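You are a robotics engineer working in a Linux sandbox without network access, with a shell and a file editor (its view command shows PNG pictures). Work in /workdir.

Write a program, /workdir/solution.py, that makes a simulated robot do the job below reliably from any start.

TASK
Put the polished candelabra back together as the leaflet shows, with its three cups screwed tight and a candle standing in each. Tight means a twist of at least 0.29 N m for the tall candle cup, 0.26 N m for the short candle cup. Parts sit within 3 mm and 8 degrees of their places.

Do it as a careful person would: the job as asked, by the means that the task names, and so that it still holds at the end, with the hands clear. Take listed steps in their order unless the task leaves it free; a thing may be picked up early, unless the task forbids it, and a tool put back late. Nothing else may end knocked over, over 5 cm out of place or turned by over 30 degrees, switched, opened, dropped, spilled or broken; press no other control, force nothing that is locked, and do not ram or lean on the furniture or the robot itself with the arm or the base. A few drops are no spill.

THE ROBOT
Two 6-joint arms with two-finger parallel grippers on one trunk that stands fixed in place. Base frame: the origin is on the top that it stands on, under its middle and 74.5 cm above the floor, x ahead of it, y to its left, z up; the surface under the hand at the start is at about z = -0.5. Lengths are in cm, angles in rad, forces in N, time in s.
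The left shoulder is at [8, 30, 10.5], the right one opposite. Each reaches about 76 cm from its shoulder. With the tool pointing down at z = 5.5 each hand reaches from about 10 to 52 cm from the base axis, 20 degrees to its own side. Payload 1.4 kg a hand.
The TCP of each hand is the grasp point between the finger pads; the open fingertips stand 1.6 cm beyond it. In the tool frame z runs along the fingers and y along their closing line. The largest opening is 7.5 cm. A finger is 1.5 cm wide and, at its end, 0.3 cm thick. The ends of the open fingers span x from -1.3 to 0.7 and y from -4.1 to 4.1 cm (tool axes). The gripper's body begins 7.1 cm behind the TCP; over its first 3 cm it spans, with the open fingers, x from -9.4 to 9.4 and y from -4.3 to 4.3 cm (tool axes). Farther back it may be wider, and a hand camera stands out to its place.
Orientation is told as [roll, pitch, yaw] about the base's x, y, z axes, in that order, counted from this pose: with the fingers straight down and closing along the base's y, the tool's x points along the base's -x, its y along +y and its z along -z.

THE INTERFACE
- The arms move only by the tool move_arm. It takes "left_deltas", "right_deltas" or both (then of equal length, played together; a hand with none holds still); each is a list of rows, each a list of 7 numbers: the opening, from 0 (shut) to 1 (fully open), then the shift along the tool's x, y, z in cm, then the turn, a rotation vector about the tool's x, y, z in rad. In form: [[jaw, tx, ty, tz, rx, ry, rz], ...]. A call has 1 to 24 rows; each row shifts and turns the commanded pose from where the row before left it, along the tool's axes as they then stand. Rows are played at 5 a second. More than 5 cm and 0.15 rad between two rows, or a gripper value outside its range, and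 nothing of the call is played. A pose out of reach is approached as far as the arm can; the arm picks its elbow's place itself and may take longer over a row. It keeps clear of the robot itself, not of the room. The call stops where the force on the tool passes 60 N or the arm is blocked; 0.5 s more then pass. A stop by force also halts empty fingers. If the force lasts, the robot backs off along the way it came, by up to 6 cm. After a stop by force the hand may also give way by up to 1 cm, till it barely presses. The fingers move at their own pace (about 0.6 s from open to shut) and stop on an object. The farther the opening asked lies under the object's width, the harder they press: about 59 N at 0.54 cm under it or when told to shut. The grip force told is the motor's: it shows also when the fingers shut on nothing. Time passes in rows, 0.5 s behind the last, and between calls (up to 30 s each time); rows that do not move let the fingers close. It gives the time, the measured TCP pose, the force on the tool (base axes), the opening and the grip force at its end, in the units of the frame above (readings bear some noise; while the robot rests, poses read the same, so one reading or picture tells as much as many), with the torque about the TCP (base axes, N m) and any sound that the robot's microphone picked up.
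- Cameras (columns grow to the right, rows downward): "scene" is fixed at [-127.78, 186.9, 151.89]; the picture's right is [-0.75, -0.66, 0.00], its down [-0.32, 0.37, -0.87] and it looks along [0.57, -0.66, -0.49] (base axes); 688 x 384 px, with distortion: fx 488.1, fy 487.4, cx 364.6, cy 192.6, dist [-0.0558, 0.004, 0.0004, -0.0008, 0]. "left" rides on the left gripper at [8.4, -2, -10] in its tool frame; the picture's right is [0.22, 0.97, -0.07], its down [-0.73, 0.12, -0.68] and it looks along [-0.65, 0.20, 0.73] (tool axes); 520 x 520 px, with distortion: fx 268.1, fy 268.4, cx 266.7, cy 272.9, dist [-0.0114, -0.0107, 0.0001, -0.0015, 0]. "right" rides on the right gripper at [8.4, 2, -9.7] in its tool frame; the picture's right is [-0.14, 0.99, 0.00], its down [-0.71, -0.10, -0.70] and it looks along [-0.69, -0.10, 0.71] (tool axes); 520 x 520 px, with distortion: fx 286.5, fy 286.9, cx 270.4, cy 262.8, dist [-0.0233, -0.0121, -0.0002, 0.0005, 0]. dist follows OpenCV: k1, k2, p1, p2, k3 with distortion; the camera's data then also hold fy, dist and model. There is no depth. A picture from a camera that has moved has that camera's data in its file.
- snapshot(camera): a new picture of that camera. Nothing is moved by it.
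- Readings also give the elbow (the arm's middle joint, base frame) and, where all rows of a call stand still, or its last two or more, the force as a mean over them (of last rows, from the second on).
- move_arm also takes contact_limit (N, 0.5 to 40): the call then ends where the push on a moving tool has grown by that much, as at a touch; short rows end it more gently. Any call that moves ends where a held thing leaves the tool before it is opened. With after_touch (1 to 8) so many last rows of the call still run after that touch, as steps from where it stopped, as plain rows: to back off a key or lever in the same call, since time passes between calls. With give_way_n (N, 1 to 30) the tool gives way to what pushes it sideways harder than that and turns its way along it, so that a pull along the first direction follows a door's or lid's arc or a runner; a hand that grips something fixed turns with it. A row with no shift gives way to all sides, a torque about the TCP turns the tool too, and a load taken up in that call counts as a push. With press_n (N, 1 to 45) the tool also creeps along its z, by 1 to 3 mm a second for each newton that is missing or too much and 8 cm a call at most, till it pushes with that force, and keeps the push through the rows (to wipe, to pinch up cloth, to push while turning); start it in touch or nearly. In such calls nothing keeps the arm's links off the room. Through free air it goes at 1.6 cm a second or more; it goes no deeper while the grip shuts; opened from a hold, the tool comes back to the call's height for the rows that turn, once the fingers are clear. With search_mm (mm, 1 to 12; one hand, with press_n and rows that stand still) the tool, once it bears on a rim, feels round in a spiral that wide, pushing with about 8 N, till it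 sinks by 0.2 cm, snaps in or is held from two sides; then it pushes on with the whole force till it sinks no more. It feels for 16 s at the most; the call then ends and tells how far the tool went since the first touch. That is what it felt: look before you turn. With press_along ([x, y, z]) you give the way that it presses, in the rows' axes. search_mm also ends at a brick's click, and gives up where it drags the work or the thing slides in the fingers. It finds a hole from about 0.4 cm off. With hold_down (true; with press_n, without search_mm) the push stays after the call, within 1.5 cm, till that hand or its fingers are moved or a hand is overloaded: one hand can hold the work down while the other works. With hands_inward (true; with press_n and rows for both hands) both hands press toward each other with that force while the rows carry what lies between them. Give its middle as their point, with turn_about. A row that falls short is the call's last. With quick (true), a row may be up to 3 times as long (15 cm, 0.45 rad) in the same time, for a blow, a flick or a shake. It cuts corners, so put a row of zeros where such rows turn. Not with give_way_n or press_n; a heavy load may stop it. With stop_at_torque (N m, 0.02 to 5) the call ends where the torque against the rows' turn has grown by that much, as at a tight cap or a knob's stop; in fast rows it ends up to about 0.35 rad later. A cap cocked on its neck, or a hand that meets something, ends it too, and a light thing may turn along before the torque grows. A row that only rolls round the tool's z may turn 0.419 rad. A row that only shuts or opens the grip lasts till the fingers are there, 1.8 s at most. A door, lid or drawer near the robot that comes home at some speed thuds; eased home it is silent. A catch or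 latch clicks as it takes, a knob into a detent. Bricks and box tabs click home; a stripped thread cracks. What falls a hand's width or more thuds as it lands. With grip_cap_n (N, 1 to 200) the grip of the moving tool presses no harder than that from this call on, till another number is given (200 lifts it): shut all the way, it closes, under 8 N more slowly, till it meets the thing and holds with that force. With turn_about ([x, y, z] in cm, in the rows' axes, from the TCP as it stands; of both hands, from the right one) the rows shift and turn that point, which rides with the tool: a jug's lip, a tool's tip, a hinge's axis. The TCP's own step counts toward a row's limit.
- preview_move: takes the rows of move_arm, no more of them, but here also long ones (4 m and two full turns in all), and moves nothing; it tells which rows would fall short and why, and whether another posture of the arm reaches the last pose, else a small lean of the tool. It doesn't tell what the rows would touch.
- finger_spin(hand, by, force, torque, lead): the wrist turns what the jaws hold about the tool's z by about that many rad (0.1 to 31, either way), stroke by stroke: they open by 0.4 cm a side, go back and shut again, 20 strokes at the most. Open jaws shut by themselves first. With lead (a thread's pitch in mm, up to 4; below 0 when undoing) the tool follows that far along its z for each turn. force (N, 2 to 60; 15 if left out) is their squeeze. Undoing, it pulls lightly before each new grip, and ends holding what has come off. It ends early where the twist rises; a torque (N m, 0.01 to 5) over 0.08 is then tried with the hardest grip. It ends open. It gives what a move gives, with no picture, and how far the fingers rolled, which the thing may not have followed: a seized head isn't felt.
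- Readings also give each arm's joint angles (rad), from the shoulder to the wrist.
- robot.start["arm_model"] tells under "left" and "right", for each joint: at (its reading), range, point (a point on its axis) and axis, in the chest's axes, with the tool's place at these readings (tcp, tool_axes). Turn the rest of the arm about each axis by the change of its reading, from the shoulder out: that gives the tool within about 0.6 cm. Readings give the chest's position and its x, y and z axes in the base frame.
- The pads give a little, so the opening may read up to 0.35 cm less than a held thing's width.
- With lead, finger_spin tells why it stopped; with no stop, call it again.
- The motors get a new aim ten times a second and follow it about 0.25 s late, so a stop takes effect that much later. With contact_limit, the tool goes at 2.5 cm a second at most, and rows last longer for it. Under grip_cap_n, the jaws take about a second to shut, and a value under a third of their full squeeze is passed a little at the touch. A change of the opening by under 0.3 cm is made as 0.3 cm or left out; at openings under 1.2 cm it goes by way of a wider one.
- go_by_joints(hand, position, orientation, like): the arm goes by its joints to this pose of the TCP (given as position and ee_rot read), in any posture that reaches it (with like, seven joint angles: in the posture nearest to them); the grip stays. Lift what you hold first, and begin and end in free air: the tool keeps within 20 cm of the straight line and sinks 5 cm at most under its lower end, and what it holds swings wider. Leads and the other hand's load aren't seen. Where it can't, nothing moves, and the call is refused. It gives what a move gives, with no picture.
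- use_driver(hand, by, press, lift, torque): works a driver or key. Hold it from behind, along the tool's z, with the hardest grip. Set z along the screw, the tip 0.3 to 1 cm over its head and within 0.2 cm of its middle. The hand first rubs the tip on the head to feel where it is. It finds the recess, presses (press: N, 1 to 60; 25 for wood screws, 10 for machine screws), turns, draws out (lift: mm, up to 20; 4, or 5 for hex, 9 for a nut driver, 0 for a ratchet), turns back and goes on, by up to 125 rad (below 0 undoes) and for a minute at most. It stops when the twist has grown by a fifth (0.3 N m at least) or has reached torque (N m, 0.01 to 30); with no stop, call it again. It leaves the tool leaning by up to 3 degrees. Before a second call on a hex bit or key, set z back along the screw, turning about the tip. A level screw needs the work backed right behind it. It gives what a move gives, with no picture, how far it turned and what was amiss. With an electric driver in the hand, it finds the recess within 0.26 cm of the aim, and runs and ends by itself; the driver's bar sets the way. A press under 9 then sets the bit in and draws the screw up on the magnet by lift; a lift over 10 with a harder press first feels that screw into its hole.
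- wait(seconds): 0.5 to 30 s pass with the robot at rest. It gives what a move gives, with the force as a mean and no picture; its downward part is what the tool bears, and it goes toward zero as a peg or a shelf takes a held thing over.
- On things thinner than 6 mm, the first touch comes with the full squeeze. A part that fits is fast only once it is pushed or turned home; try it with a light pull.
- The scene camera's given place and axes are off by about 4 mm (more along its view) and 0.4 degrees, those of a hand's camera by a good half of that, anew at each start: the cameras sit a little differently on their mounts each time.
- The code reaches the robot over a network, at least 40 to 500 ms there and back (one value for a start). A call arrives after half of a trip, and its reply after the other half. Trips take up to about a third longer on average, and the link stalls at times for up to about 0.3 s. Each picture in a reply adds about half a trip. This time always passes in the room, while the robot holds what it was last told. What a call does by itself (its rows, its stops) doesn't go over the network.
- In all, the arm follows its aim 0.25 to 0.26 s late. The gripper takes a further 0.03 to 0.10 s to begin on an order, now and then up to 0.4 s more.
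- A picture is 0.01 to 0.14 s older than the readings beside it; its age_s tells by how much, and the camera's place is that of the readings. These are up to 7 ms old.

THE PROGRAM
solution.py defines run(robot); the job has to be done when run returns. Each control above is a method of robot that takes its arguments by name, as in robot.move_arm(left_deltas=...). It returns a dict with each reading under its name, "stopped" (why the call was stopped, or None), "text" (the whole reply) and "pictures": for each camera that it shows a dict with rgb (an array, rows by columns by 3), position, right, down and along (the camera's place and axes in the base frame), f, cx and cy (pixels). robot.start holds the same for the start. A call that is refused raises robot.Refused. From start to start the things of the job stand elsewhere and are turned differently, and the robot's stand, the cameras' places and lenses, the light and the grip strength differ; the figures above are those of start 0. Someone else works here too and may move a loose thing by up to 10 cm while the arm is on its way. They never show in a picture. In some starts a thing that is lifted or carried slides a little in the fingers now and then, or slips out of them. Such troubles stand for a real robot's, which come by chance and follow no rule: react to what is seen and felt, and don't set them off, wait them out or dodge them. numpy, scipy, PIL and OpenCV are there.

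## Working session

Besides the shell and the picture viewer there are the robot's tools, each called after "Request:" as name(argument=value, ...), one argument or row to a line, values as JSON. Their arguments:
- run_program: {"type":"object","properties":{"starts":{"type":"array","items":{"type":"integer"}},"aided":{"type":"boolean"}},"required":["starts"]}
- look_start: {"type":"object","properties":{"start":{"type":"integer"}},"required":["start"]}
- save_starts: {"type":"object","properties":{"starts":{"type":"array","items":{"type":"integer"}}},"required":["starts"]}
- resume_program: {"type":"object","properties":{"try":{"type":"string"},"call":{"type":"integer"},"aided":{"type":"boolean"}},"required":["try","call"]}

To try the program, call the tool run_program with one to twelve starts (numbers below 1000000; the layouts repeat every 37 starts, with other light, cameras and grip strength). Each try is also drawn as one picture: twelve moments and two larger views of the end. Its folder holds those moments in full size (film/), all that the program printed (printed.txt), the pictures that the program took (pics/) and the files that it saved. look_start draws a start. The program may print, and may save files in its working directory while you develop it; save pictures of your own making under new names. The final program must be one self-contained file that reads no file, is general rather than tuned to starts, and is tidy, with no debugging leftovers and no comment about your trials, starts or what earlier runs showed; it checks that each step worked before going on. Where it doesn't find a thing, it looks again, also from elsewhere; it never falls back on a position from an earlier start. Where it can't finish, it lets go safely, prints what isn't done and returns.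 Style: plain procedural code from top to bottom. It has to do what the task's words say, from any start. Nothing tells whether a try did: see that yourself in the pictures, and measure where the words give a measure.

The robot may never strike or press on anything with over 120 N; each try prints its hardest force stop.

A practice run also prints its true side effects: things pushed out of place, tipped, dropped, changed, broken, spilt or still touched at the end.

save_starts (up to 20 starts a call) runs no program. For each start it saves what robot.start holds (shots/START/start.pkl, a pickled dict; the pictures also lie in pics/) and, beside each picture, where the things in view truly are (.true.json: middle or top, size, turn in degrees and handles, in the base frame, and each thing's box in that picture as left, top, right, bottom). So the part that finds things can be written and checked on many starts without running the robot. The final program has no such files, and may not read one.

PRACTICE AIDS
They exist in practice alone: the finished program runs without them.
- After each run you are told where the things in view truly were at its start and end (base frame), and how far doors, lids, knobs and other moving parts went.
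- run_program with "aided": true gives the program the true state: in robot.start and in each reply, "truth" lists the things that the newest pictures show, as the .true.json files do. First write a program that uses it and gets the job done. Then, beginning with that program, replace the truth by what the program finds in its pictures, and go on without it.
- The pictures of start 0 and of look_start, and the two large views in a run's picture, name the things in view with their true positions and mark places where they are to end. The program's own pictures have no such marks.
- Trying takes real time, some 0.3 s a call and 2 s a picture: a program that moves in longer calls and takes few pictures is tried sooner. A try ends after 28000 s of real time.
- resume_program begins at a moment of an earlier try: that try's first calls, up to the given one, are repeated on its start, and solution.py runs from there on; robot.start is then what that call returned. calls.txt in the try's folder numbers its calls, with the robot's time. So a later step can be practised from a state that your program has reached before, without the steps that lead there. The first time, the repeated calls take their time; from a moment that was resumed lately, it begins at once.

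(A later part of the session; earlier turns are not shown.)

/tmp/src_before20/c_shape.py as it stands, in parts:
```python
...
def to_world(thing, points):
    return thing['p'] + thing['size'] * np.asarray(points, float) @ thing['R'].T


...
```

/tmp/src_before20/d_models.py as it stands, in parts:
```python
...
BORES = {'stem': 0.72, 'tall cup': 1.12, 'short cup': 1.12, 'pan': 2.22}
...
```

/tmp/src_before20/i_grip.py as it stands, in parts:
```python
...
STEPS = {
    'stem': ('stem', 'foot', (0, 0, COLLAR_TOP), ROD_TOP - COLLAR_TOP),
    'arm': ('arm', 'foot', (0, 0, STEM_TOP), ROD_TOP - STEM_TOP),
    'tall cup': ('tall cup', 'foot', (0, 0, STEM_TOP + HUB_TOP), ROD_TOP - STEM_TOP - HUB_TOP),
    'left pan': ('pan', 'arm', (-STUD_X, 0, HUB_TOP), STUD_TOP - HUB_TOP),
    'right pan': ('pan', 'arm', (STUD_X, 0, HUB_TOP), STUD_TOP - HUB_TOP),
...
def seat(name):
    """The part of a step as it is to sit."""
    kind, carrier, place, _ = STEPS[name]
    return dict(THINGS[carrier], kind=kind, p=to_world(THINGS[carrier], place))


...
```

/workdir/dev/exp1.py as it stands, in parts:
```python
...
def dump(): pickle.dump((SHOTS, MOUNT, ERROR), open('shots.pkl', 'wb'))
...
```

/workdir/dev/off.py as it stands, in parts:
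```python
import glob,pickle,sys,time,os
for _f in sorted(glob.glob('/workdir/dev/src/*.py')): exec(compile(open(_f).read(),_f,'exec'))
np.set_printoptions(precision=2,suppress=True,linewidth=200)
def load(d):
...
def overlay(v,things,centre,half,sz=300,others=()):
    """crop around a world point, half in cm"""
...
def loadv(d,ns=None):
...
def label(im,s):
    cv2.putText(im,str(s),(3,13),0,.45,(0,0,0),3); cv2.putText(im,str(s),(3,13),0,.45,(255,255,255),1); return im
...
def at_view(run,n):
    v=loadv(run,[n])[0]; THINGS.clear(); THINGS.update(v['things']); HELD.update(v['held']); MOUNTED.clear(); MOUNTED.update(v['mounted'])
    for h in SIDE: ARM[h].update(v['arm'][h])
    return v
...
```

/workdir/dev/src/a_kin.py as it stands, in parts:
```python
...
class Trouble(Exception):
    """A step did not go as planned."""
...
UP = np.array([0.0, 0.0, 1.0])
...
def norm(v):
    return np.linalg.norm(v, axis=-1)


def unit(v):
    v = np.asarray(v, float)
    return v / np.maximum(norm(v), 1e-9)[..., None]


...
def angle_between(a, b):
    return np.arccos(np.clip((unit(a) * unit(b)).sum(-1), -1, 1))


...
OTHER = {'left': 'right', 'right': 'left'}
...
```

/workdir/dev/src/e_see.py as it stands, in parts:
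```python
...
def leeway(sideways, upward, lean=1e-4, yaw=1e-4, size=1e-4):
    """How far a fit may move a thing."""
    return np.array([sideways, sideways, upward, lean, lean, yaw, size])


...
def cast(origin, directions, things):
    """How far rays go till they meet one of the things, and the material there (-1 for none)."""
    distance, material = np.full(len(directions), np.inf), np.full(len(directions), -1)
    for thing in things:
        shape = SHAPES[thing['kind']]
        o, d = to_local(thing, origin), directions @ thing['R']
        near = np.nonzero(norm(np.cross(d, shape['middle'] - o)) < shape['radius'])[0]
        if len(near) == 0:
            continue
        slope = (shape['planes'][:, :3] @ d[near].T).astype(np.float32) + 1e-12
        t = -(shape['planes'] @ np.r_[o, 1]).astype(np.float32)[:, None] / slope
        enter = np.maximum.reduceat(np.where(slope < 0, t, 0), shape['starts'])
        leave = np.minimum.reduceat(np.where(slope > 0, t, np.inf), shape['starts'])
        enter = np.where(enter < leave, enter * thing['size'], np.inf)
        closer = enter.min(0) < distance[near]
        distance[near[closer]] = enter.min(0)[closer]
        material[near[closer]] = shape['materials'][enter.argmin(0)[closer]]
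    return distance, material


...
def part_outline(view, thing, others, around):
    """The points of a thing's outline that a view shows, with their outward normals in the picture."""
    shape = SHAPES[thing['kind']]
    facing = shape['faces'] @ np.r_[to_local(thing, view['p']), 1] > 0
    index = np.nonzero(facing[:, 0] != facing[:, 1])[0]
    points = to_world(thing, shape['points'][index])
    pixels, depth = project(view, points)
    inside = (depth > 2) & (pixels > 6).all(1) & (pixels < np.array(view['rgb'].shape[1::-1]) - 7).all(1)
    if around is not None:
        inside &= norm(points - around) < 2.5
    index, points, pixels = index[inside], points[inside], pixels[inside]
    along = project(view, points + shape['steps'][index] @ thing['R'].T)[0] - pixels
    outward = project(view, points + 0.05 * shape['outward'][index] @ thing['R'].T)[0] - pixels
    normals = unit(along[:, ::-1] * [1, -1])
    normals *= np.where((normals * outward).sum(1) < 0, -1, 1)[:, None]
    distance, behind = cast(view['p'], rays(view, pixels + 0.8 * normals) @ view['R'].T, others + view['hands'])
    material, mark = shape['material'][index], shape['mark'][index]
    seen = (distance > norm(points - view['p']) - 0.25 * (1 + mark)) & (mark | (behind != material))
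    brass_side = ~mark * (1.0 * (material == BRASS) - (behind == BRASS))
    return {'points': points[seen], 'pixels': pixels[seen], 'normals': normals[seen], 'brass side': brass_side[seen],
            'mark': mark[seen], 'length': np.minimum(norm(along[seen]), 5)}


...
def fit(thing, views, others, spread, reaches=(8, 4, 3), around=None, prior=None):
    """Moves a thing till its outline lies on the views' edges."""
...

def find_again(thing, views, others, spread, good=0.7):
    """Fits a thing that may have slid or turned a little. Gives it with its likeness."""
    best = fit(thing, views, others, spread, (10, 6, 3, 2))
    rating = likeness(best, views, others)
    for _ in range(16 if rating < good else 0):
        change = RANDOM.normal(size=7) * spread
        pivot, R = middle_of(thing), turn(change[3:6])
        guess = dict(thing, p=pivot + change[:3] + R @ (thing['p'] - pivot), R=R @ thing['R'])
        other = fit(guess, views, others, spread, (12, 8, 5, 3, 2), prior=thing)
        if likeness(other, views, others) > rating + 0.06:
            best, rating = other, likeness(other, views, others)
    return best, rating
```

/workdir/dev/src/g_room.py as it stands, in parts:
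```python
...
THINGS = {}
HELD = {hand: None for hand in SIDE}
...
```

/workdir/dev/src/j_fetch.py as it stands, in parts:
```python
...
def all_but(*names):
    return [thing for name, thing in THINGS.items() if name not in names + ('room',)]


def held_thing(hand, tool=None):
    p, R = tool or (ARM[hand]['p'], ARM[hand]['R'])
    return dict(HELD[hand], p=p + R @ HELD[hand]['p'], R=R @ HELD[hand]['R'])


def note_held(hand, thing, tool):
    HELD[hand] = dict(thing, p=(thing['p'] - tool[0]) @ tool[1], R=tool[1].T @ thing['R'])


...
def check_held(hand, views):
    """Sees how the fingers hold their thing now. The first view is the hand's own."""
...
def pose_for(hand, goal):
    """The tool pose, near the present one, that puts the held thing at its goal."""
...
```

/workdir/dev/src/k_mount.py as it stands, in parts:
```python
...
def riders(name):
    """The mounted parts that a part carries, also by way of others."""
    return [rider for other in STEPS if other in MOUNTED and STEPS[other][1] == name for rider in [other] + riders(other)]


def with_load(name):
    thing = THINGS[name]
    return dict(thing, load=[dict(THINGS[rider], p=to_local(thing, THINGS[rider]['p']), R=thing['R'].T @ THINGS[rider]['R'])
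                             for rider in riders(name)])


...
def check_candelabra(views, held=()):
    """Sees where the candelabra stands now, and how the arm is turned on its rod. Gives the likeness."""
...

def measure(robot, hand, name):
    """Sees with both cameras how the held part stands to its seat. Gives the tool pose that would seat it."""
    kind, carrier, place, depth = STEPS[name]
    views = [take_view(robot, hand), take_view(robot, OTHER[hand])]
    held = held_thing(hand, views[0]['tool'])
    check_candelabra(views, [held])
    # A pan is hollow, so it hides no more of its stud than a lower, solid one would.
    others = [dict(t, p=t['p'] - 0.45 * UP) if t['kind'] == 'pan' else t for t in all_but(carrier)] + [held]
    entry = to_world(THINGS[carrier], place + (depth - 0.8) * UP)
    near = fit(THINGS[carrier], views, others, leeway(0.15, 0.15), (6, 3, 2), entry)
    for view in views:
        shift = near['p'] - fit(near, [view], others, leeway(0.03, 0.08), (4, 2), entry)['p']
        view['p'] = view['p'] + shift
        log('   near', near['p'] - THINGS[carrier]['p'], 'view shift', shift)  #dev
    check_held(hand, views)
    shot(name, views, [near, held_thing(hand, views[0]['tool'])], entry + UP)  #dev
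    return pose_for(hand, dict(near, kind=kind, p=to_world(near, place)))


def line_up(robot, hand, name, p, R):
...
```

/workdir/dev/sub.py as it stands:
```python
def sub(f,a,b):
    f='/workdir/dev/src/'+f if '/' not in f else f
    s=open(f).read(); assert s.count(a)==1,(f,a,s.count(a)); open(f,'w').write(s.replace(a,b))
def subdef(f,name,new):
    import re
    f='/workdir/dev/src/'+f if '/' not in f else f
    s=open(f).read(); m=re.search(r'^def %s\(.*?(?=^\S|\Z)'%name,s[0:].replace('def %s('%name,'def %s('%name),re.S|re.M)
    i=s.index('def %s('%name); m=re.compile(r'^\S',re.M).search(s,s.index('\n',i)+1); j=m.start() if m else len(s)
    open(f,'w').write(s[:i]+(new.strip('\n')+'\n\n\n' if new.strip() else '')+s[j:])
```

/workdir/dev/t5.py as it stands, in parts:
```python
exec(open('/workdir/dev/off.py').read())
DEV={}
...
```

View /tmp/a.png

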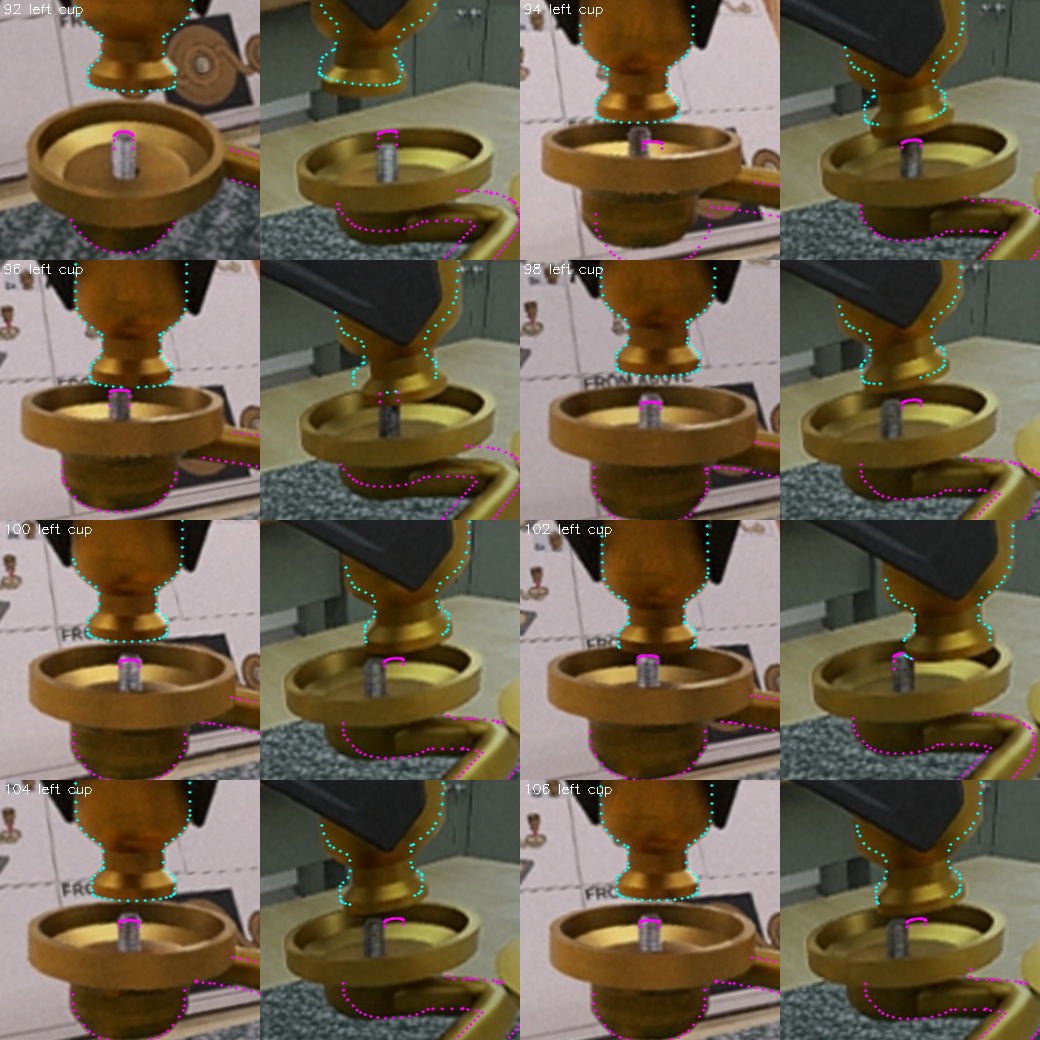

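```bash
cd /workdir/dev; ./lg 021_start9 100 271 "candle|fixed|seat |foot|  arm|near|held" | head -50; cat > ov.py <<'E'
import cv2,glob,numpy as np,sys
run,tag,a,b=sys.argv[1:5]; step=int(sys.argv[5]) if len(sys.argv)>5 else 1
f=sorted(glob.glob('/workdir/runs/%s/o/* %s*'%(run,tag)))[int(a):int(b) or None:step]
ims=[cv2.imread(x) for x in f]; ims+=[0*ims[0]]*(len(ims)%2)
cv2.imwrite('/tmp/a.png',np.vstack([np.hstack(ims[i:i+2]) for i in range(0,len(ims),2)]))
E
python3 ov.py 021_start9 arm 0 6
```

```text
104 pick look arm 28 .72 [.02 .16 .09] [.2 -.9 -0.]
106 at grip [-.03 -.04 -.06] lag [-.07 .07 -.22] F [2.2 -.6 .5] T [-.01 -.01 -.01] w 4.20 g 0
107 shut [.03 -.06 .04] lag [-.01 .05 -.12] F [1.2 -.6 2.9] T [.08 .1 .01] w 2.55 g 55
113 watch d 21.2 along .02 up .26
119 line up [.03 .03 .03] .3
122 down 2.62 [-.03 .12 -.09] [.9 -1.7 -1.9] T [.02 -.02 -.04] w 2.55 g 55
123 down 2.32 [0. .1 .02] [2.3 1.1 .5] T [.03 -.01 -.03] w 2.55 g 55
124 down 2.02 [.03 .16 .04] [1.4 -1.4 -1.4] T [.03 0. -.01] w 2.55 g 55
125 down 1.72 [.05 .15 .12] [.4 .5 -1.7] T [.01 .02 0.] w 2.55 g 54
126 down 1.42 [.03 .13 .15] [1.4 .1 -1.2] T [.01 -.01 -.01] w 2.55 g 55
127 down 1.12 [.04 .15 .16] [.3 1. -1.8] T [-.01 .01 .05] w 2.55 g 56
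128 down .82 [.06 .15 .22] [-.4 1.5 2.1] T [.04 .03 .02] w 2.55 g 55
130 LOWERED arm height 1.17 peck [0. 0. 0.]
135 line up [.02 -.06 .25] .4
141 down 2.52 [-.16 .06 -.04] [.8 -.3 -.7] T [.04 .02 -.04] w 2.55 g 55
142 down 2.22 [-.07 -.09 .22] [.3 .2 2.1] T [.01 0. .05] w 2.55 g 55
143 down 1.92 [.02 -.2 .45] [.6 .1 5.8] T [.08 .01 .01] w 2.55 g 55
145 LOWERED arm height 2.40 peck [0. 0. 0.]
149 line up [.06 .13 .04] 1.5
153 down 2.63 [-.12 .11 .05] [.2 .2 -1.4] T [.01 .01 -.02] w 2.55 g 55
154 down 2.33 [0. .02 .08] [.6 0. 1.8] T [.05 .01 0.] w 2.55 g 56
155 down 2.03 [.04 -.27 .31] [.5 1.4 6.2] T [.08 .02 .02] w 2.55 g 55
157 LOWERED arm height 2.39 peck [.08 0. 0.]
161 line up [.11 -.01 .27] 1.6
167 down 2.60 [-.07 .01 .03] [1.2 -.5 -1.4] T [0. .02 -.02] w 2.55 g 55
168 down 2.30 [0. .01 .11] [.3 -.6 -.9] T [.05 .02 -.01] w 2.55 g 55
169 down 2.00 [.04 -.05 .35] [-1. -.1 .1] T [.05 .03 .01] w 2.55 g 55
170 down 1.70 [.12 -.22 .62] [-.1 1.7 6.8] T [.13 .03 -.02] w 2.55 g 55
172 LOWERED arm height 2.36 peck [.02 .07 0.]
176 line up [-0. -.08 .16] .5
182 down 2.57 [-.06 .08 -.02] [2. -.6 -.9] T [.03 .01 -.02] w 2.55 g 55
183 down 2.27 [-.08 .1 .03] [-.1 .1 -2.] T [.02 .01 -.03] w 2.55 g 55
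184 down 1.97 [-.08 .09 .06] [.4 -.4 -.7] T [0. .03 -.03] w 2.55 g 55
185 down 1.67 [-.11 .07 .18] [.8 1.3 -1.4] T [.01 -.03 0.] w 2.55 g 56
186 down 1.37 [-.15 .04 .14] [1.4 .3 -.1] T [.03 .01 -.02] w 2.55 g 55
187 down 1.07 [-.13 .05 .17] [.5 .4 -1.6] T [.04 -.02 0.] w 2.55 g 55
188 down .77 [-.12 .05 .28] [.5 2.2 5.8] T [.08 .04 0.] w 2.55 g 54
190 LOWERED arm height 1.19 peck [-.06 .05 0.]
194 line up [.19 -.05 .16] .6
200 down 2.80 [-.07 -.01 -.07] [-1.5 .6 -1.4] T [.01 .01 .05] w 2.55 g 56
201 down 2.50 [-.02 .01 .19] [-.2 -.3 -1.8] T [.04 .03 0.] w 2.55 g 55
202 down 2.20 [-.01 .06 .15] [.8 -.7 -.7] T [0. .04 -.01] w 2.55 g 55
203 down 1.90 [.1 -.1 .4] [0. .5 5.8] T [.05 .03 .01] w 2.55 g 55
205 LOWERED arm height 2.34 peck [-.06 -.05 0.]
209 line up [-.29 -.05 .04] 1.1
212 down 2.59 [-.08 .03 .12] [.5 -.1 -2.] T [0. -.03 0.] w 2.55 g 55
213 down 2.29 [-.02 0. .05] [-.3 -.2 -.5] T [.03 -.02 0.] w 2.55 g 55
214 down 1.99 [.03 -.26 .33] [.5 -.1 5.7] T [.08 .02 .02] w 2.55 g 55
216 LOWERED arm height 2.35 peck [.02 -.07 0.]
220 line up [.16 .11 .23] .7
```

View /tmp/a.png

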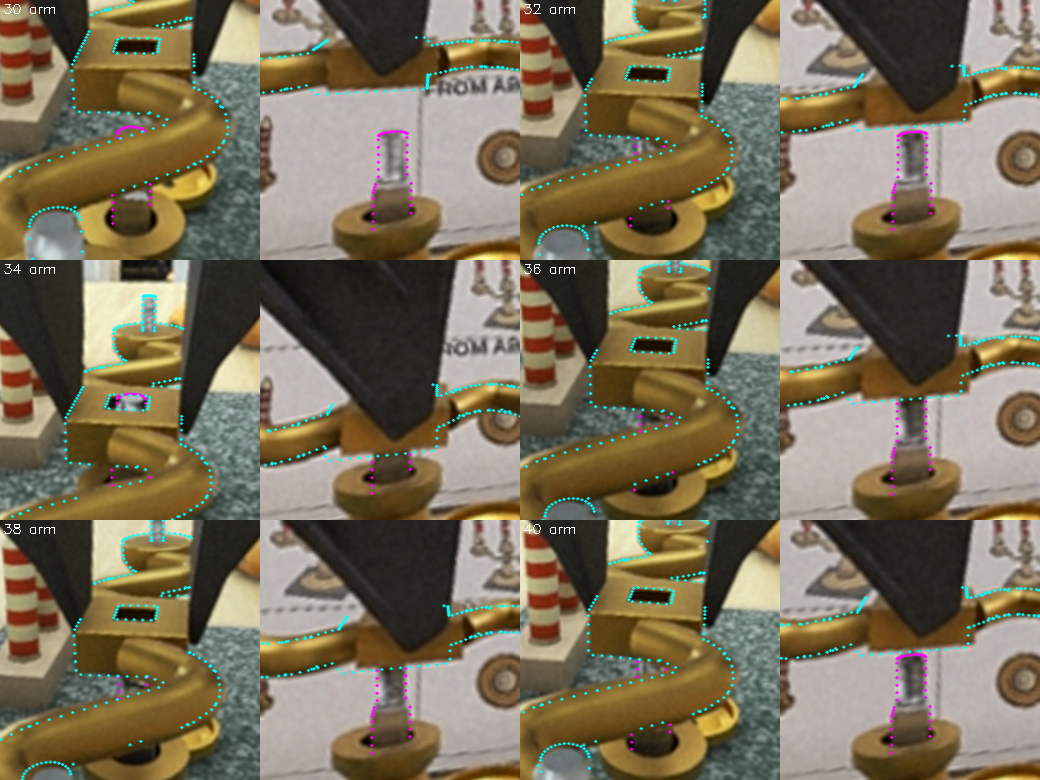

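```bash
cd /workdir/dev; n=$(grep "SAVE before right candle" ../runs/021_start11/log.txt | tail -1 | cut -d' ' -f1 | tr -d '['); ./lg 021_start11 $n $((n+85)) "fixed|seat |foot|  arm|near" 120 | head -50; python3 ov.py 021_start11 "right candle" 0 6; ./lg 021_start9 865 900 "fixed|seat |foot|  arm|near"
```

```text
1089 SAVE before right candle
1094 plan right candle right [6.5 -.2 .2 2. .6 0.] -.0 refused 0 None
1096 pick look right candle 200 .72 [.06 .35 -0.] [.5 -0. -.4]
1103 pick look right candle 201 .71 [-.1 -.08 .08] [0. -.2 -.9]
1108 at grip [.04 -.03 .06] lag [-.02 -.08 -.01] F [-.4 .2 .1] T [0. -.02 -.02] w 3.57 g 0
1109 shut [.1 .04 .06] lag [.04 -0. -.02] F [-.3 .4 .2] T [.02 -.02 .02] w 1.99 g 22
1111 held 202 .84 [.37 .02 .38] [-.1 -3.5 4.8]
1113 suppressed there is no free way for the left arm
1116 watch d 20.0 along -.03 up .26
1118 held 203 .74 [-.15 -.14 .14] [-3.5 4.9 10.6]
1122 held 205 .73 [-0. -.02 -.01] [-.1 0. -5.8]
1122 line up [.04 0. .09] .2
1128 down 2.52 [-.07 -.06 -.14] [.2 .6 -.2] T [-.01 0. -.02] w 1.96 g 22
1129 down 2.22 [-.06 -.01 -.1] [.4 1. 0.] T [.01 .01 .01] w 1.96 g 22
1130 down 1.92 [-.01 -.03 .07] [-.3 -.2 .1] T [-.03 0. .01] w 1.96 g 23
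1131 down 1.62 [0. -.01 .02] [-.3 .8 -.4] T [-.01 0. .04] w 1.96 g 22
1132 down 1.32 [-.07 .04 -.04] [.4 0. 1.3] T [0. .01 .02] w 1.96 g 21
1133 down 1.02 [-.08 .01 -.01] [1.6 .4 -.4] T [-.03 .05 .03] w 1.96 g 22
1134 down .72 [-.09 .02 -.06] [.6 1.3 -.1] T [-.01 .02 .03] w 1.96 g 22
1135 down .42 [-.02 -.01 -.07] [.7 1. .9] T [.02 -.02 .01] w 1.96 g 22
1136 down .12 [-.03 -.01 .08] [.9 0. 2.1] T [-.06 .06 -.01] w 1.96 g 22
1137 down -.18 [-.05 -.01 .32] [-.7 -1.1 5.8] T [-.17 .18 .02] w 1.96 g 22
1139 held 207 .68 [-.31 -.27 .38] [-3.7 4.1 .8]
1139 LOWERED right candle height .57 peck [0. 0. 0.]
1143 held 209 .73 [.29 .26 -.31] [3.4 -3.4 -7.2]
1143 line up [.21 .11 .48] 4.5
1146 held 211 .74 [.02 0. -.05] [.6 -.5 -8.8]
1146 line up [.12 -.11 -.03] 1.5
1152 down 2.51 [.01 -.03 .01] [.8 1. 0.] T [0. .01 .02] w 1.96 g 21
1153 down 2.21 [.02 -.02 -.02] [.4 1.1 -.4] T [-.03 0. 0.] w 1.96 g 23
1154 down 1.91 [-.1 -.08 -0.] [1.5 .9 .6] T [-.03 -.01 .01] w 1.96 g 22
1155 down 1.61 [-.03 -.07 .05] [.1 -.1 -.2] T [-.03 .01 .05] w 1.96 g 22
1156 down 1.31 [-.05 -.07 -0.] [.9 1.6 .9] T [-.01 .01 -.01] w 1.96 g 23
1157 down 1.01 [-0. -.06 .02] [-.5 .2 0.] T [-.02 -.03 .01] w 1.96 g 22
1158 down .71 [-.02 -.08 -.06] [.2 .9 .1] T [0. -.01 .01] w 1.96 g 22
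1159 down .41 [-.02 -.1 -.05] [1.1 .7 .7] T [-.01 0. .05] w 1.96 g 22
1160 down .11 [-.03 -.07 .12] [.5 -.9 1.9] T [-.08 .05 .01] w 1.96 g 22
1161 down -.19 [-.05 .11 .32] [-1.2 -1.2 4.8] T [-.12 .14 .01] w 1.96 g 22
1163 held 213 .71 [-.28 -.26 .36] [-3.8 4.2 2.5]
1163 LOWERED right candle height .50 peck [0. 0. 0.]
1167 held 215 .73 [.21 .19 -.29] [2.6 -3.2 3.8]
1167 line up [.22 .13 .32] 4.0
1170 held 217 .76 [-.01 -.02 -.03] [0. -0. 2.5]
1170 line up [.02 -.04 -.1] .7
866 down 1.33 [-.02 -.05 .16] [.2 -.3 -.2] T [0. .03 -.01] w 2.72 g 56
867 down 1.03 [-.03 -.11 .02] [-.5 -.1 -.4] T [-.05 .01 -.02] w 2.72 g 55
868 down .73 [.01 .06 .12] [-1. -.1 .8] T [-.03 .05 0.] w 2.72 g 55
869 down .43 [-.04 .02 .05] [-.3 1. -.5] T [0. 0. .02] w 2.72 g 55
870 down .13 [-.09 .01 .19] [-5.8 -7.2 8.1] T [.12 .19 .01] w 2.72 g 54
872 held 151 .82 [.04 0. .02] [-.8 -1. -3.1]
872 LOWERED right cup height .35 peck [0. 0. 0.]
872 TROUBLE right cup there is no free way for the left arm
877 suppressed the short cup cannot be put down as it is held
877 suppressed the short cup cannot be put down as it is held
877 suppressed the short cup cannot be put down as it is held
878 suppressed the short cup cannot be put down as it is held
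878 suppressed the short cup cannot be put down as it is held
878 suppressed the short cup cannot be put down as it is held
897 SAID None heard: thud
```

View /tmp/a.png

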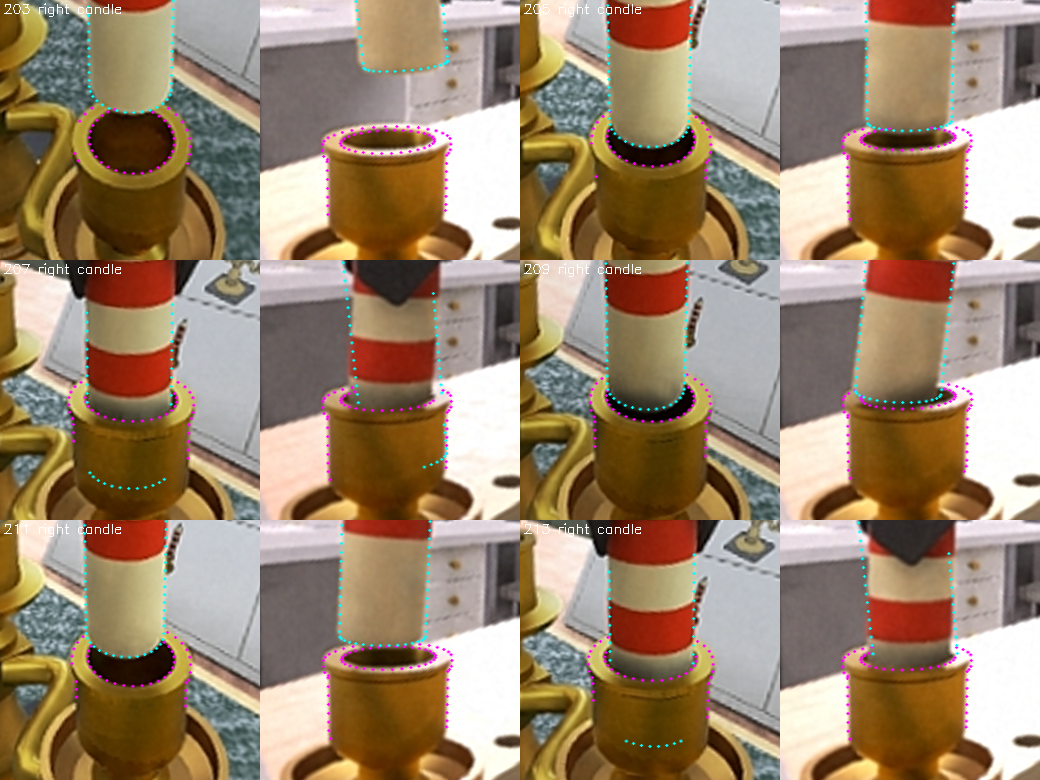

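```bash
cd /workdir/dev; export OMP_NUM_THREADS=1; cp -r src /tmp/src021; python3 - <<'E'
from sub import *
sub('e_see.py',"""        enter = np.where(enter < leave, enter * thing['size'], np.inf)
""","""        met = enter < leave
        if thing['kind'] == 'pan':
            # Rays go on into a pan's hollow.
            spots = o + enter[0][:, None] * d[near]
            enter = np.where((norm(spots[:, :2]) < BORES['pan']) & (spots[:, 2] > 1), leave - 0.3, enter)
        enter = np.where(met, enter * thing['size'], np.inf)
""")
sub('e_see.py',"norm(points - around) < 2.5","norm(points - around) < 3")
sub('e_see.py',"def find_again(",'''def pinpoint(thing, views, others, around):
    """Fits a thing's place around a point in each view alone, so that no view's depth counts.

    Gives the thing where the lines of sight come closest, and the shifts of the cameras that would make them meet.
    """
    sights = unit(around - np.array([view['p'] for view in views]))
    across = np.eye(3) - sights[:, :, None] * sights[:, None]
    seen = [A @ (fit(thing, [view], others, leeway(0.2, 0.2), (10, 6, 3, 2), around)['p'] - thing['p']) for A, view in zip(across, views)]
    shift = np.linalg.solve(across.sum(0) + 0.02 * np.eye(3), np.sum(seen, 0))
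    return dict(thing, p=thing['p'] + shift), across @ shift - seen


def find_again(''')
subdef('k_mount.py','measure','''
def measure(robot, hand, name):
    """Sees with both cameras how the held part stands to its seat. Gives the tool pose that would seat it."""
    kind, carrier, place, depth = STEPS[name]
    views = [take_view(robot, hand), take_view(robot, OTHER[hand])]
    tool = views[0]['tool']
    if check_candelabra(views, [held_thing(hand, tool)]) < 0.3:
        raise Trouble('the candelabra is no longer where it was')
    others = all_but(carrier, *riders(carrier)) + [held_thing(hand, tool)]
    near, shifts = pinpoint(with_load(carrier), views, others, to_world(THINGS[carrier], place + (depth - 0.5) * UP))
    for view, shift in zip(views, shifts):
        view['p'] = view['p'] + shift
    log('   near', near['p'] - THINGS[carrier]['p'], 'view shift', shifts[0])  #dev
    check_held(hand, views)
    held = held_thing(hand, tool)
    note_held(hand, pinpoint(held, views, all_but(), held['p'])[0], tool)
    log('   pin', held_thing(hand, tool)['p'] - held['p']); shot(name, views, [near, held_thing(hand, tool)], to_world(near, place + (depth + 0.2) * UP))  #dev
    return pose_for(hand, dict(near, kind=kind, p=to_world(near, place)))
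''')
E
cat > t6.py <<'E'
import sys
SRC=sys.argv[1]
exec(open('/workdir/dev/off.py').read().replace('/workdir/dev/src',SRC))
cv2.setNumThreads(1)
log=lambda *a:None
out={}
for r in sys.argv[3:]:
    for f in sorted(glob.glob('/workdir/runs/%s/o/*.png'%r)):
        n,name=os.path.basename(f)[:-4].split(' ',1); n=int(n)
        if name not in STEPS: continue
        if sum(k[0]==r and k[1]==name for k in out)>=7: continue
        v=at_view(r,n); w=loadv(r,[n+1])[0]; h=v['hand']
        take_view=lambda robot,hand: v if hand==h else w
        def shot(tag,views,things,centre):
            global IM
            IM=cv2.imencode('.jpg',label(np.hstack([overlay(x,things,centre,3.2,220) for x in views]),'%s %d %s'%(r[9:],n,name)))[1]
        t=time.time()
        try: p,R=measure(None,h,name)
        except Trouble as e: print(r,n,name,e); continue
        goal=p+R@HELD[h]['p']; now=held_thing(h)
        out[r,name,n]=dict(off=now['p']-goal,tilt=np.degrees(now['R'][:2,2]),goal=goal,held=HELD[h]['p'],axis=HELD[h]['R'][:,2],tool=v['tool'],im=IM,t=time.time()-t)
pickle.dump(out,open(sys.argv[2],'wb'))
E
R=$(cd ../runs; ls -d 021*); (python3 t6.py /tmp/src021 /tmp/m_old.pkl $R &  time python3 t6.py /workdir/dev/src /tmp/m_new.pkl $R; wait)
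```

```text
real	3m32.795s
user	6m47.329s
sys	0m3.274s
```

```bash
cd /workdir/dev; export OMP_NUM_THREADS=1; cat > t6b.py <<'E'
import sys
exec(open('/workdir/dev/off.py').read())
for f in sys.argv[1:]:
    D=pickle.load(open(f,'rb')); print(f,len(D),'t %.2f'%np.mean([d['t'] for d in D.values()]))
    for kind in 'stem','arm','tall cup','pan','short cup','candle':
        low=[(norm(d['off'][:2]),k) for k,d in D.items() if STEPS[k[1]][0]==kind and d['off'][2]<0.7]
        jumps=[]
        for k,d in D.items():
            e=D.get((k[0],k[1],k[2]-2))
            if e and STEPS[k[1]][0]==kind:
                # same tool pose, two estimates
                T=d['tool']; a=T[0]+T[1]@d['held']-d['goal']; b=T[0]+T[1]@e['held']-e['goal']
                jumps.append((norm((a-b)[:2]),abs(a-b)[2],np.degrees(angle_between(d['axis'],e['axis'])),k))
        J=np.array([j[:3] for j in jumps])
        print(' %-9s low'%kind,np.percentile([l[0] for l in low],[50,80,100]),'jump xy',np.percentile(J[:,0],[50,90,100]),'z',np.percentile(J[:,1],[50,90,100]),'ax',np.percentile(J[:,2],[50,90,100]).round(1),[(j[3][0][9:],j[3][2]) for j in sorted(jumps)[-3:]],(max(low)[1][0][9:],max(low)[1][2]))
E
python3 t6b.py /tmp/m_old.pkl /tmp/m_new.pkl
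```

```text
/tmp/m_old.pkl 347 t 0.55
 stem      low [0.19 0.29 0.57] jump xy [0.15 0.43 0.68] z [0.07 0.2  0.3 ] ax [1.3 6.  9.4] [('4', 45), ('10', 23), ('8', 48)] ('8', 48)
 arm       low [0.06 0.1  0.5 ] jump xy [0.09 0.22 0.47] z [0.08 0.16 0.56] ax [1.  1.8 2.7] [('2', 32), ('7', 40), ('10', 34)] ('10', 34)
 tall cup  low [0.07 0.18 0.23] jump xy [0.1  0.24 0.58] z [0.12 0.23 0.33] ax [0.6 2.2 2.9] [('7', 59), ('10', 49), ('10', 43)] ('5', 47)
 pan       low [0.1  0.12 0.25] jump xy [0.08 0.18 0.22] z [0.04 0.08 0.17] ax [0.4 0.9 3.2] [('1', 96), ('2', 75), ('10', 68)] ('10', 68)
 short cup low [0.15 0.22 0.34] jump xy [0.13 0.37 0.59] z [0.07 0.15 0.3 ] ax [1.1 3.5 9.5] [('10', 98), ('10', 102), ('10', 104)] ('11', 131)
 candle    low [0.07 0.19 0.42] jump xy [0.08 0.24 0.4 ] z [0.08 0.24 0.4 ] ax [0.5 3.3 4.9] [('11', 215), ('11', 209), ('11', 207)] ('11', 207)
/tmp/m_new.pkl 347 t 0.58
 stem      low [0.2  0.33 0.65] jump xy [0.16 0.41 0.56] z [0.08 0.17 0.22] ax [1.1 6.  8.9] [('6', 23), ('8', 48), ('11', 25)] ('8', 48)
 arm       low [0.05 0.08 0.14] jump xy [0.08 0.15 0.18] z [0.06 0.13 0.39] ax [0.7 1.5 2.4] [('9', 40), ('9', 42), ('4', 60)] ('11', 36)
 tall cup  low [0.07 0.1  0.14] jump xy [0.09 0.17 0.22] z [0.05 0.2  0.39] ax [0.5 1.7 2.3] [('6', 61), ('10', 45), ('5', 43)] ('4', 73)
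 pan       low [0.08 0.11 0.17] jump xy [0.06 0.15 0.2 ] z [0.04 0.08 0.11] ax [0.3 0.8 1.9] [('1', 96), ('2', 75), ('3', 75)] ('11', 118)
 short cup low [0.11 0.16 0.22] jump xy [0.11 0.21 0.31] z [0.05 0.11 0.2 ] ax [0.9 2.9 8.1] [('10', 94), ('6', 177), ('0', 121)] ('0', 121)
 candle    low [0.08 0.14 0.34] jump xy [0.09 0.24 0.38] z [0.11 0.26 0.44] ax [0.4 3.  5.2] [('11', 209), ('11', 213), ('11', 207)] ('11', 207)
```

```bash
cd /workdir/dev; cat > t6c.py <<'E'
import sys,pickle,cv2,numpy as np
D=pickle.load(open(sys.argv[1],'rb')); ims=[]
for a in sys.argv[2:]:
    s,n=a.split(','); ims+=[cv2.imdecode(d['im'],1) for k,d in D.items() if k[0][9:]==s and k[2]==int(n)]
ims+=[0*ims[0]]*(-len(ims)%3)
cv2.imwrite('/tmp/a.png',np.vstack([np.hstack(ims[i:i+3]) for i in range(0,len(ims),3)]))
E
python3 t6c.py /tmp/m_new.pkl 8,46 8,48 11,25 0,119 0,121 6,177 10,92 10,94 10,100 9,32 9,40 11,203
```

```text
(no output)
```

View /tmp/a.png

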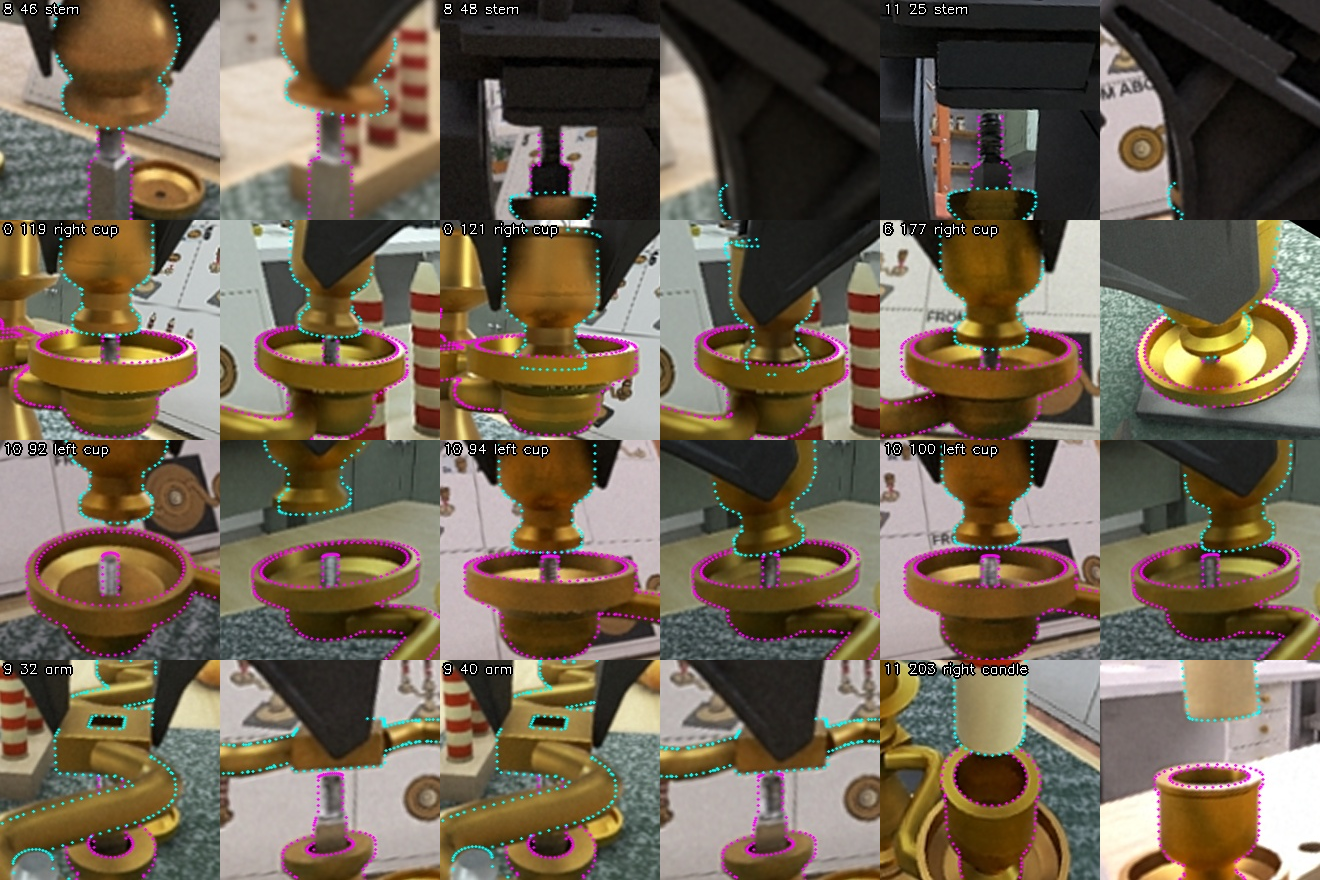

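```bash
cd /workdir/dev; export OMP_NUM_THREADS=1; python3 - <<'E'
from sub import *
sub('e_see.py',"norm(points - around) < 3","norm(points - around[0]) < around[1]")
subdef('e_see.py','pinpoint','''def pinpoint(thing, views, others, point, radius, reaches):
    """Fits a thing's place around a point in each view alone, so that no view's depth counts.

    Gives the thing where the lines of sight come closest, and the shifts of the cameras that would make them meet.
    """
    sights = unit(point - np.array([view['p'] for view in views]))
    across = np.eye(3) - sights[:, :, None] * sights[:, None]
    spread = leeway(0.02 * reaches[0], 0.02 * reaches[0])
    seen = [A @ (fit(thing, [view], others, spread, reaches, (point, radius))['p'] - thing['p']) for A, view in zip(across, views)]
    shift = np.linalg.solve(across.sum(0) + 0.02 * np.eye(3), np.sum(seen, 0))
    return dict(thing, p=thing['p'] + shift), across @ shift - seen
''')
sub('k_mount.py',"""    near, shifts = pinpoint(with_load(carrier), views, others, to_world(THINGS[carrier], place + (depth - 0.5) * UP))
    for view, shift in zip(views, shifts):
        view['p'] = view['p'] + shift
    log('   near', near['p'] - THINGS[carrier]['p'], 'view shift', shifts[0])  #dev
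""","""    near = with_load(carrier)
    for radius, reaches in (3.0, (10, 6, 3, 2)), (0.9, (3, 2)):
        near, shifts = pinpoint(near, views, others, to_world(near, place + (depth - 0.5) * UP), radius, reaches)
        for view, shift in zip(views, shifts):
            view['p'] = view['p'] + shift
        log('   near', near['p'] - THINGS[carrier]['p'], 'view shift', shifts[0])  #dev
""")
sub('k_mount.py',"pinpoint(held, views, all_but(), held['p'])[0]","pinpoint(held, views, all_but(), held['p'], 3.0, (8, 4, 2))[0]")
E
(python3 t6.py /workdir/dev/src /tmp/m_a.pkl 021_start{0,1,2,3,4,5} &  python3 t6.py /workdir/dev/src /tmp/m_b.pkl 021_start{6,7,8,9,10,11}; wait); python3 -c "
import pickle
pickle.dump({**pickle.load(open('/tmp/m_a.pkl','rb')),**pickle.load(open('/tmp/m_b.pkl','rb'))},open('/tmp/m_new2.pkl','wb'))"; python3 t6b.py /tmp/m_new2.pkl; python3 t6c.py /tmp/m_new2.pkl 0,119 6,177 10,94 1,113 2,101 3,97 5,108 7,113 8,143 9,149 11,129 9,32
```

```text
/tmp/m_new2.pkl 347 t 0.60
 stem      low [0.2  0.33 0.65] jump xy [0.17 0.41 0.56] z [0.08 0.18 0.24] ax [1.1 6.  8.7] [('6', 23), ('11', 25), ('8', 48)] ('8', 48)
 arm       low [0.04 0.08 0.14] jump xy [0.08 0.16 0.18] z [0.06 0.14 0.38] ax [0.6 1.5 2.6] [('9', 38), ('9', 40), ('4', 60)] ('11', 36)
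 tall cup  low [0.07 0.1  0.14] jump xy [0.08 0.18 0.21] z [0.07 0.22 0.36] ax [0.4 1.6 2.5] [('5', 43), ('6', 61), ('10', 45)] ('3', 47)
 pan       low [0.08 0.11 0.17] jump xy [0.06 0.14 0.21] z [0.04 0.08 0.12] ax [0.3 0.8 2.5] [('1', 96), ('3', 75), ('2', 75)] ('11', 118)
 short cup low [0.11 0.16 0.22] jump xy [0.12 0.21 0.36] z [0.05 0.11 0.21] ax [1. 3. 8.] [('0', 121), ('6', 177), ('6', 175)] ('0', 121)
 candle    low [0.07 0.14 0.34] jump xy [0.1  0.24 0.44] z [0.11 0.26 0.56] ax [0.4 3.3 6.8] [('11', 207), ('11', 209), ('11', 211)] ('11', 207)
```

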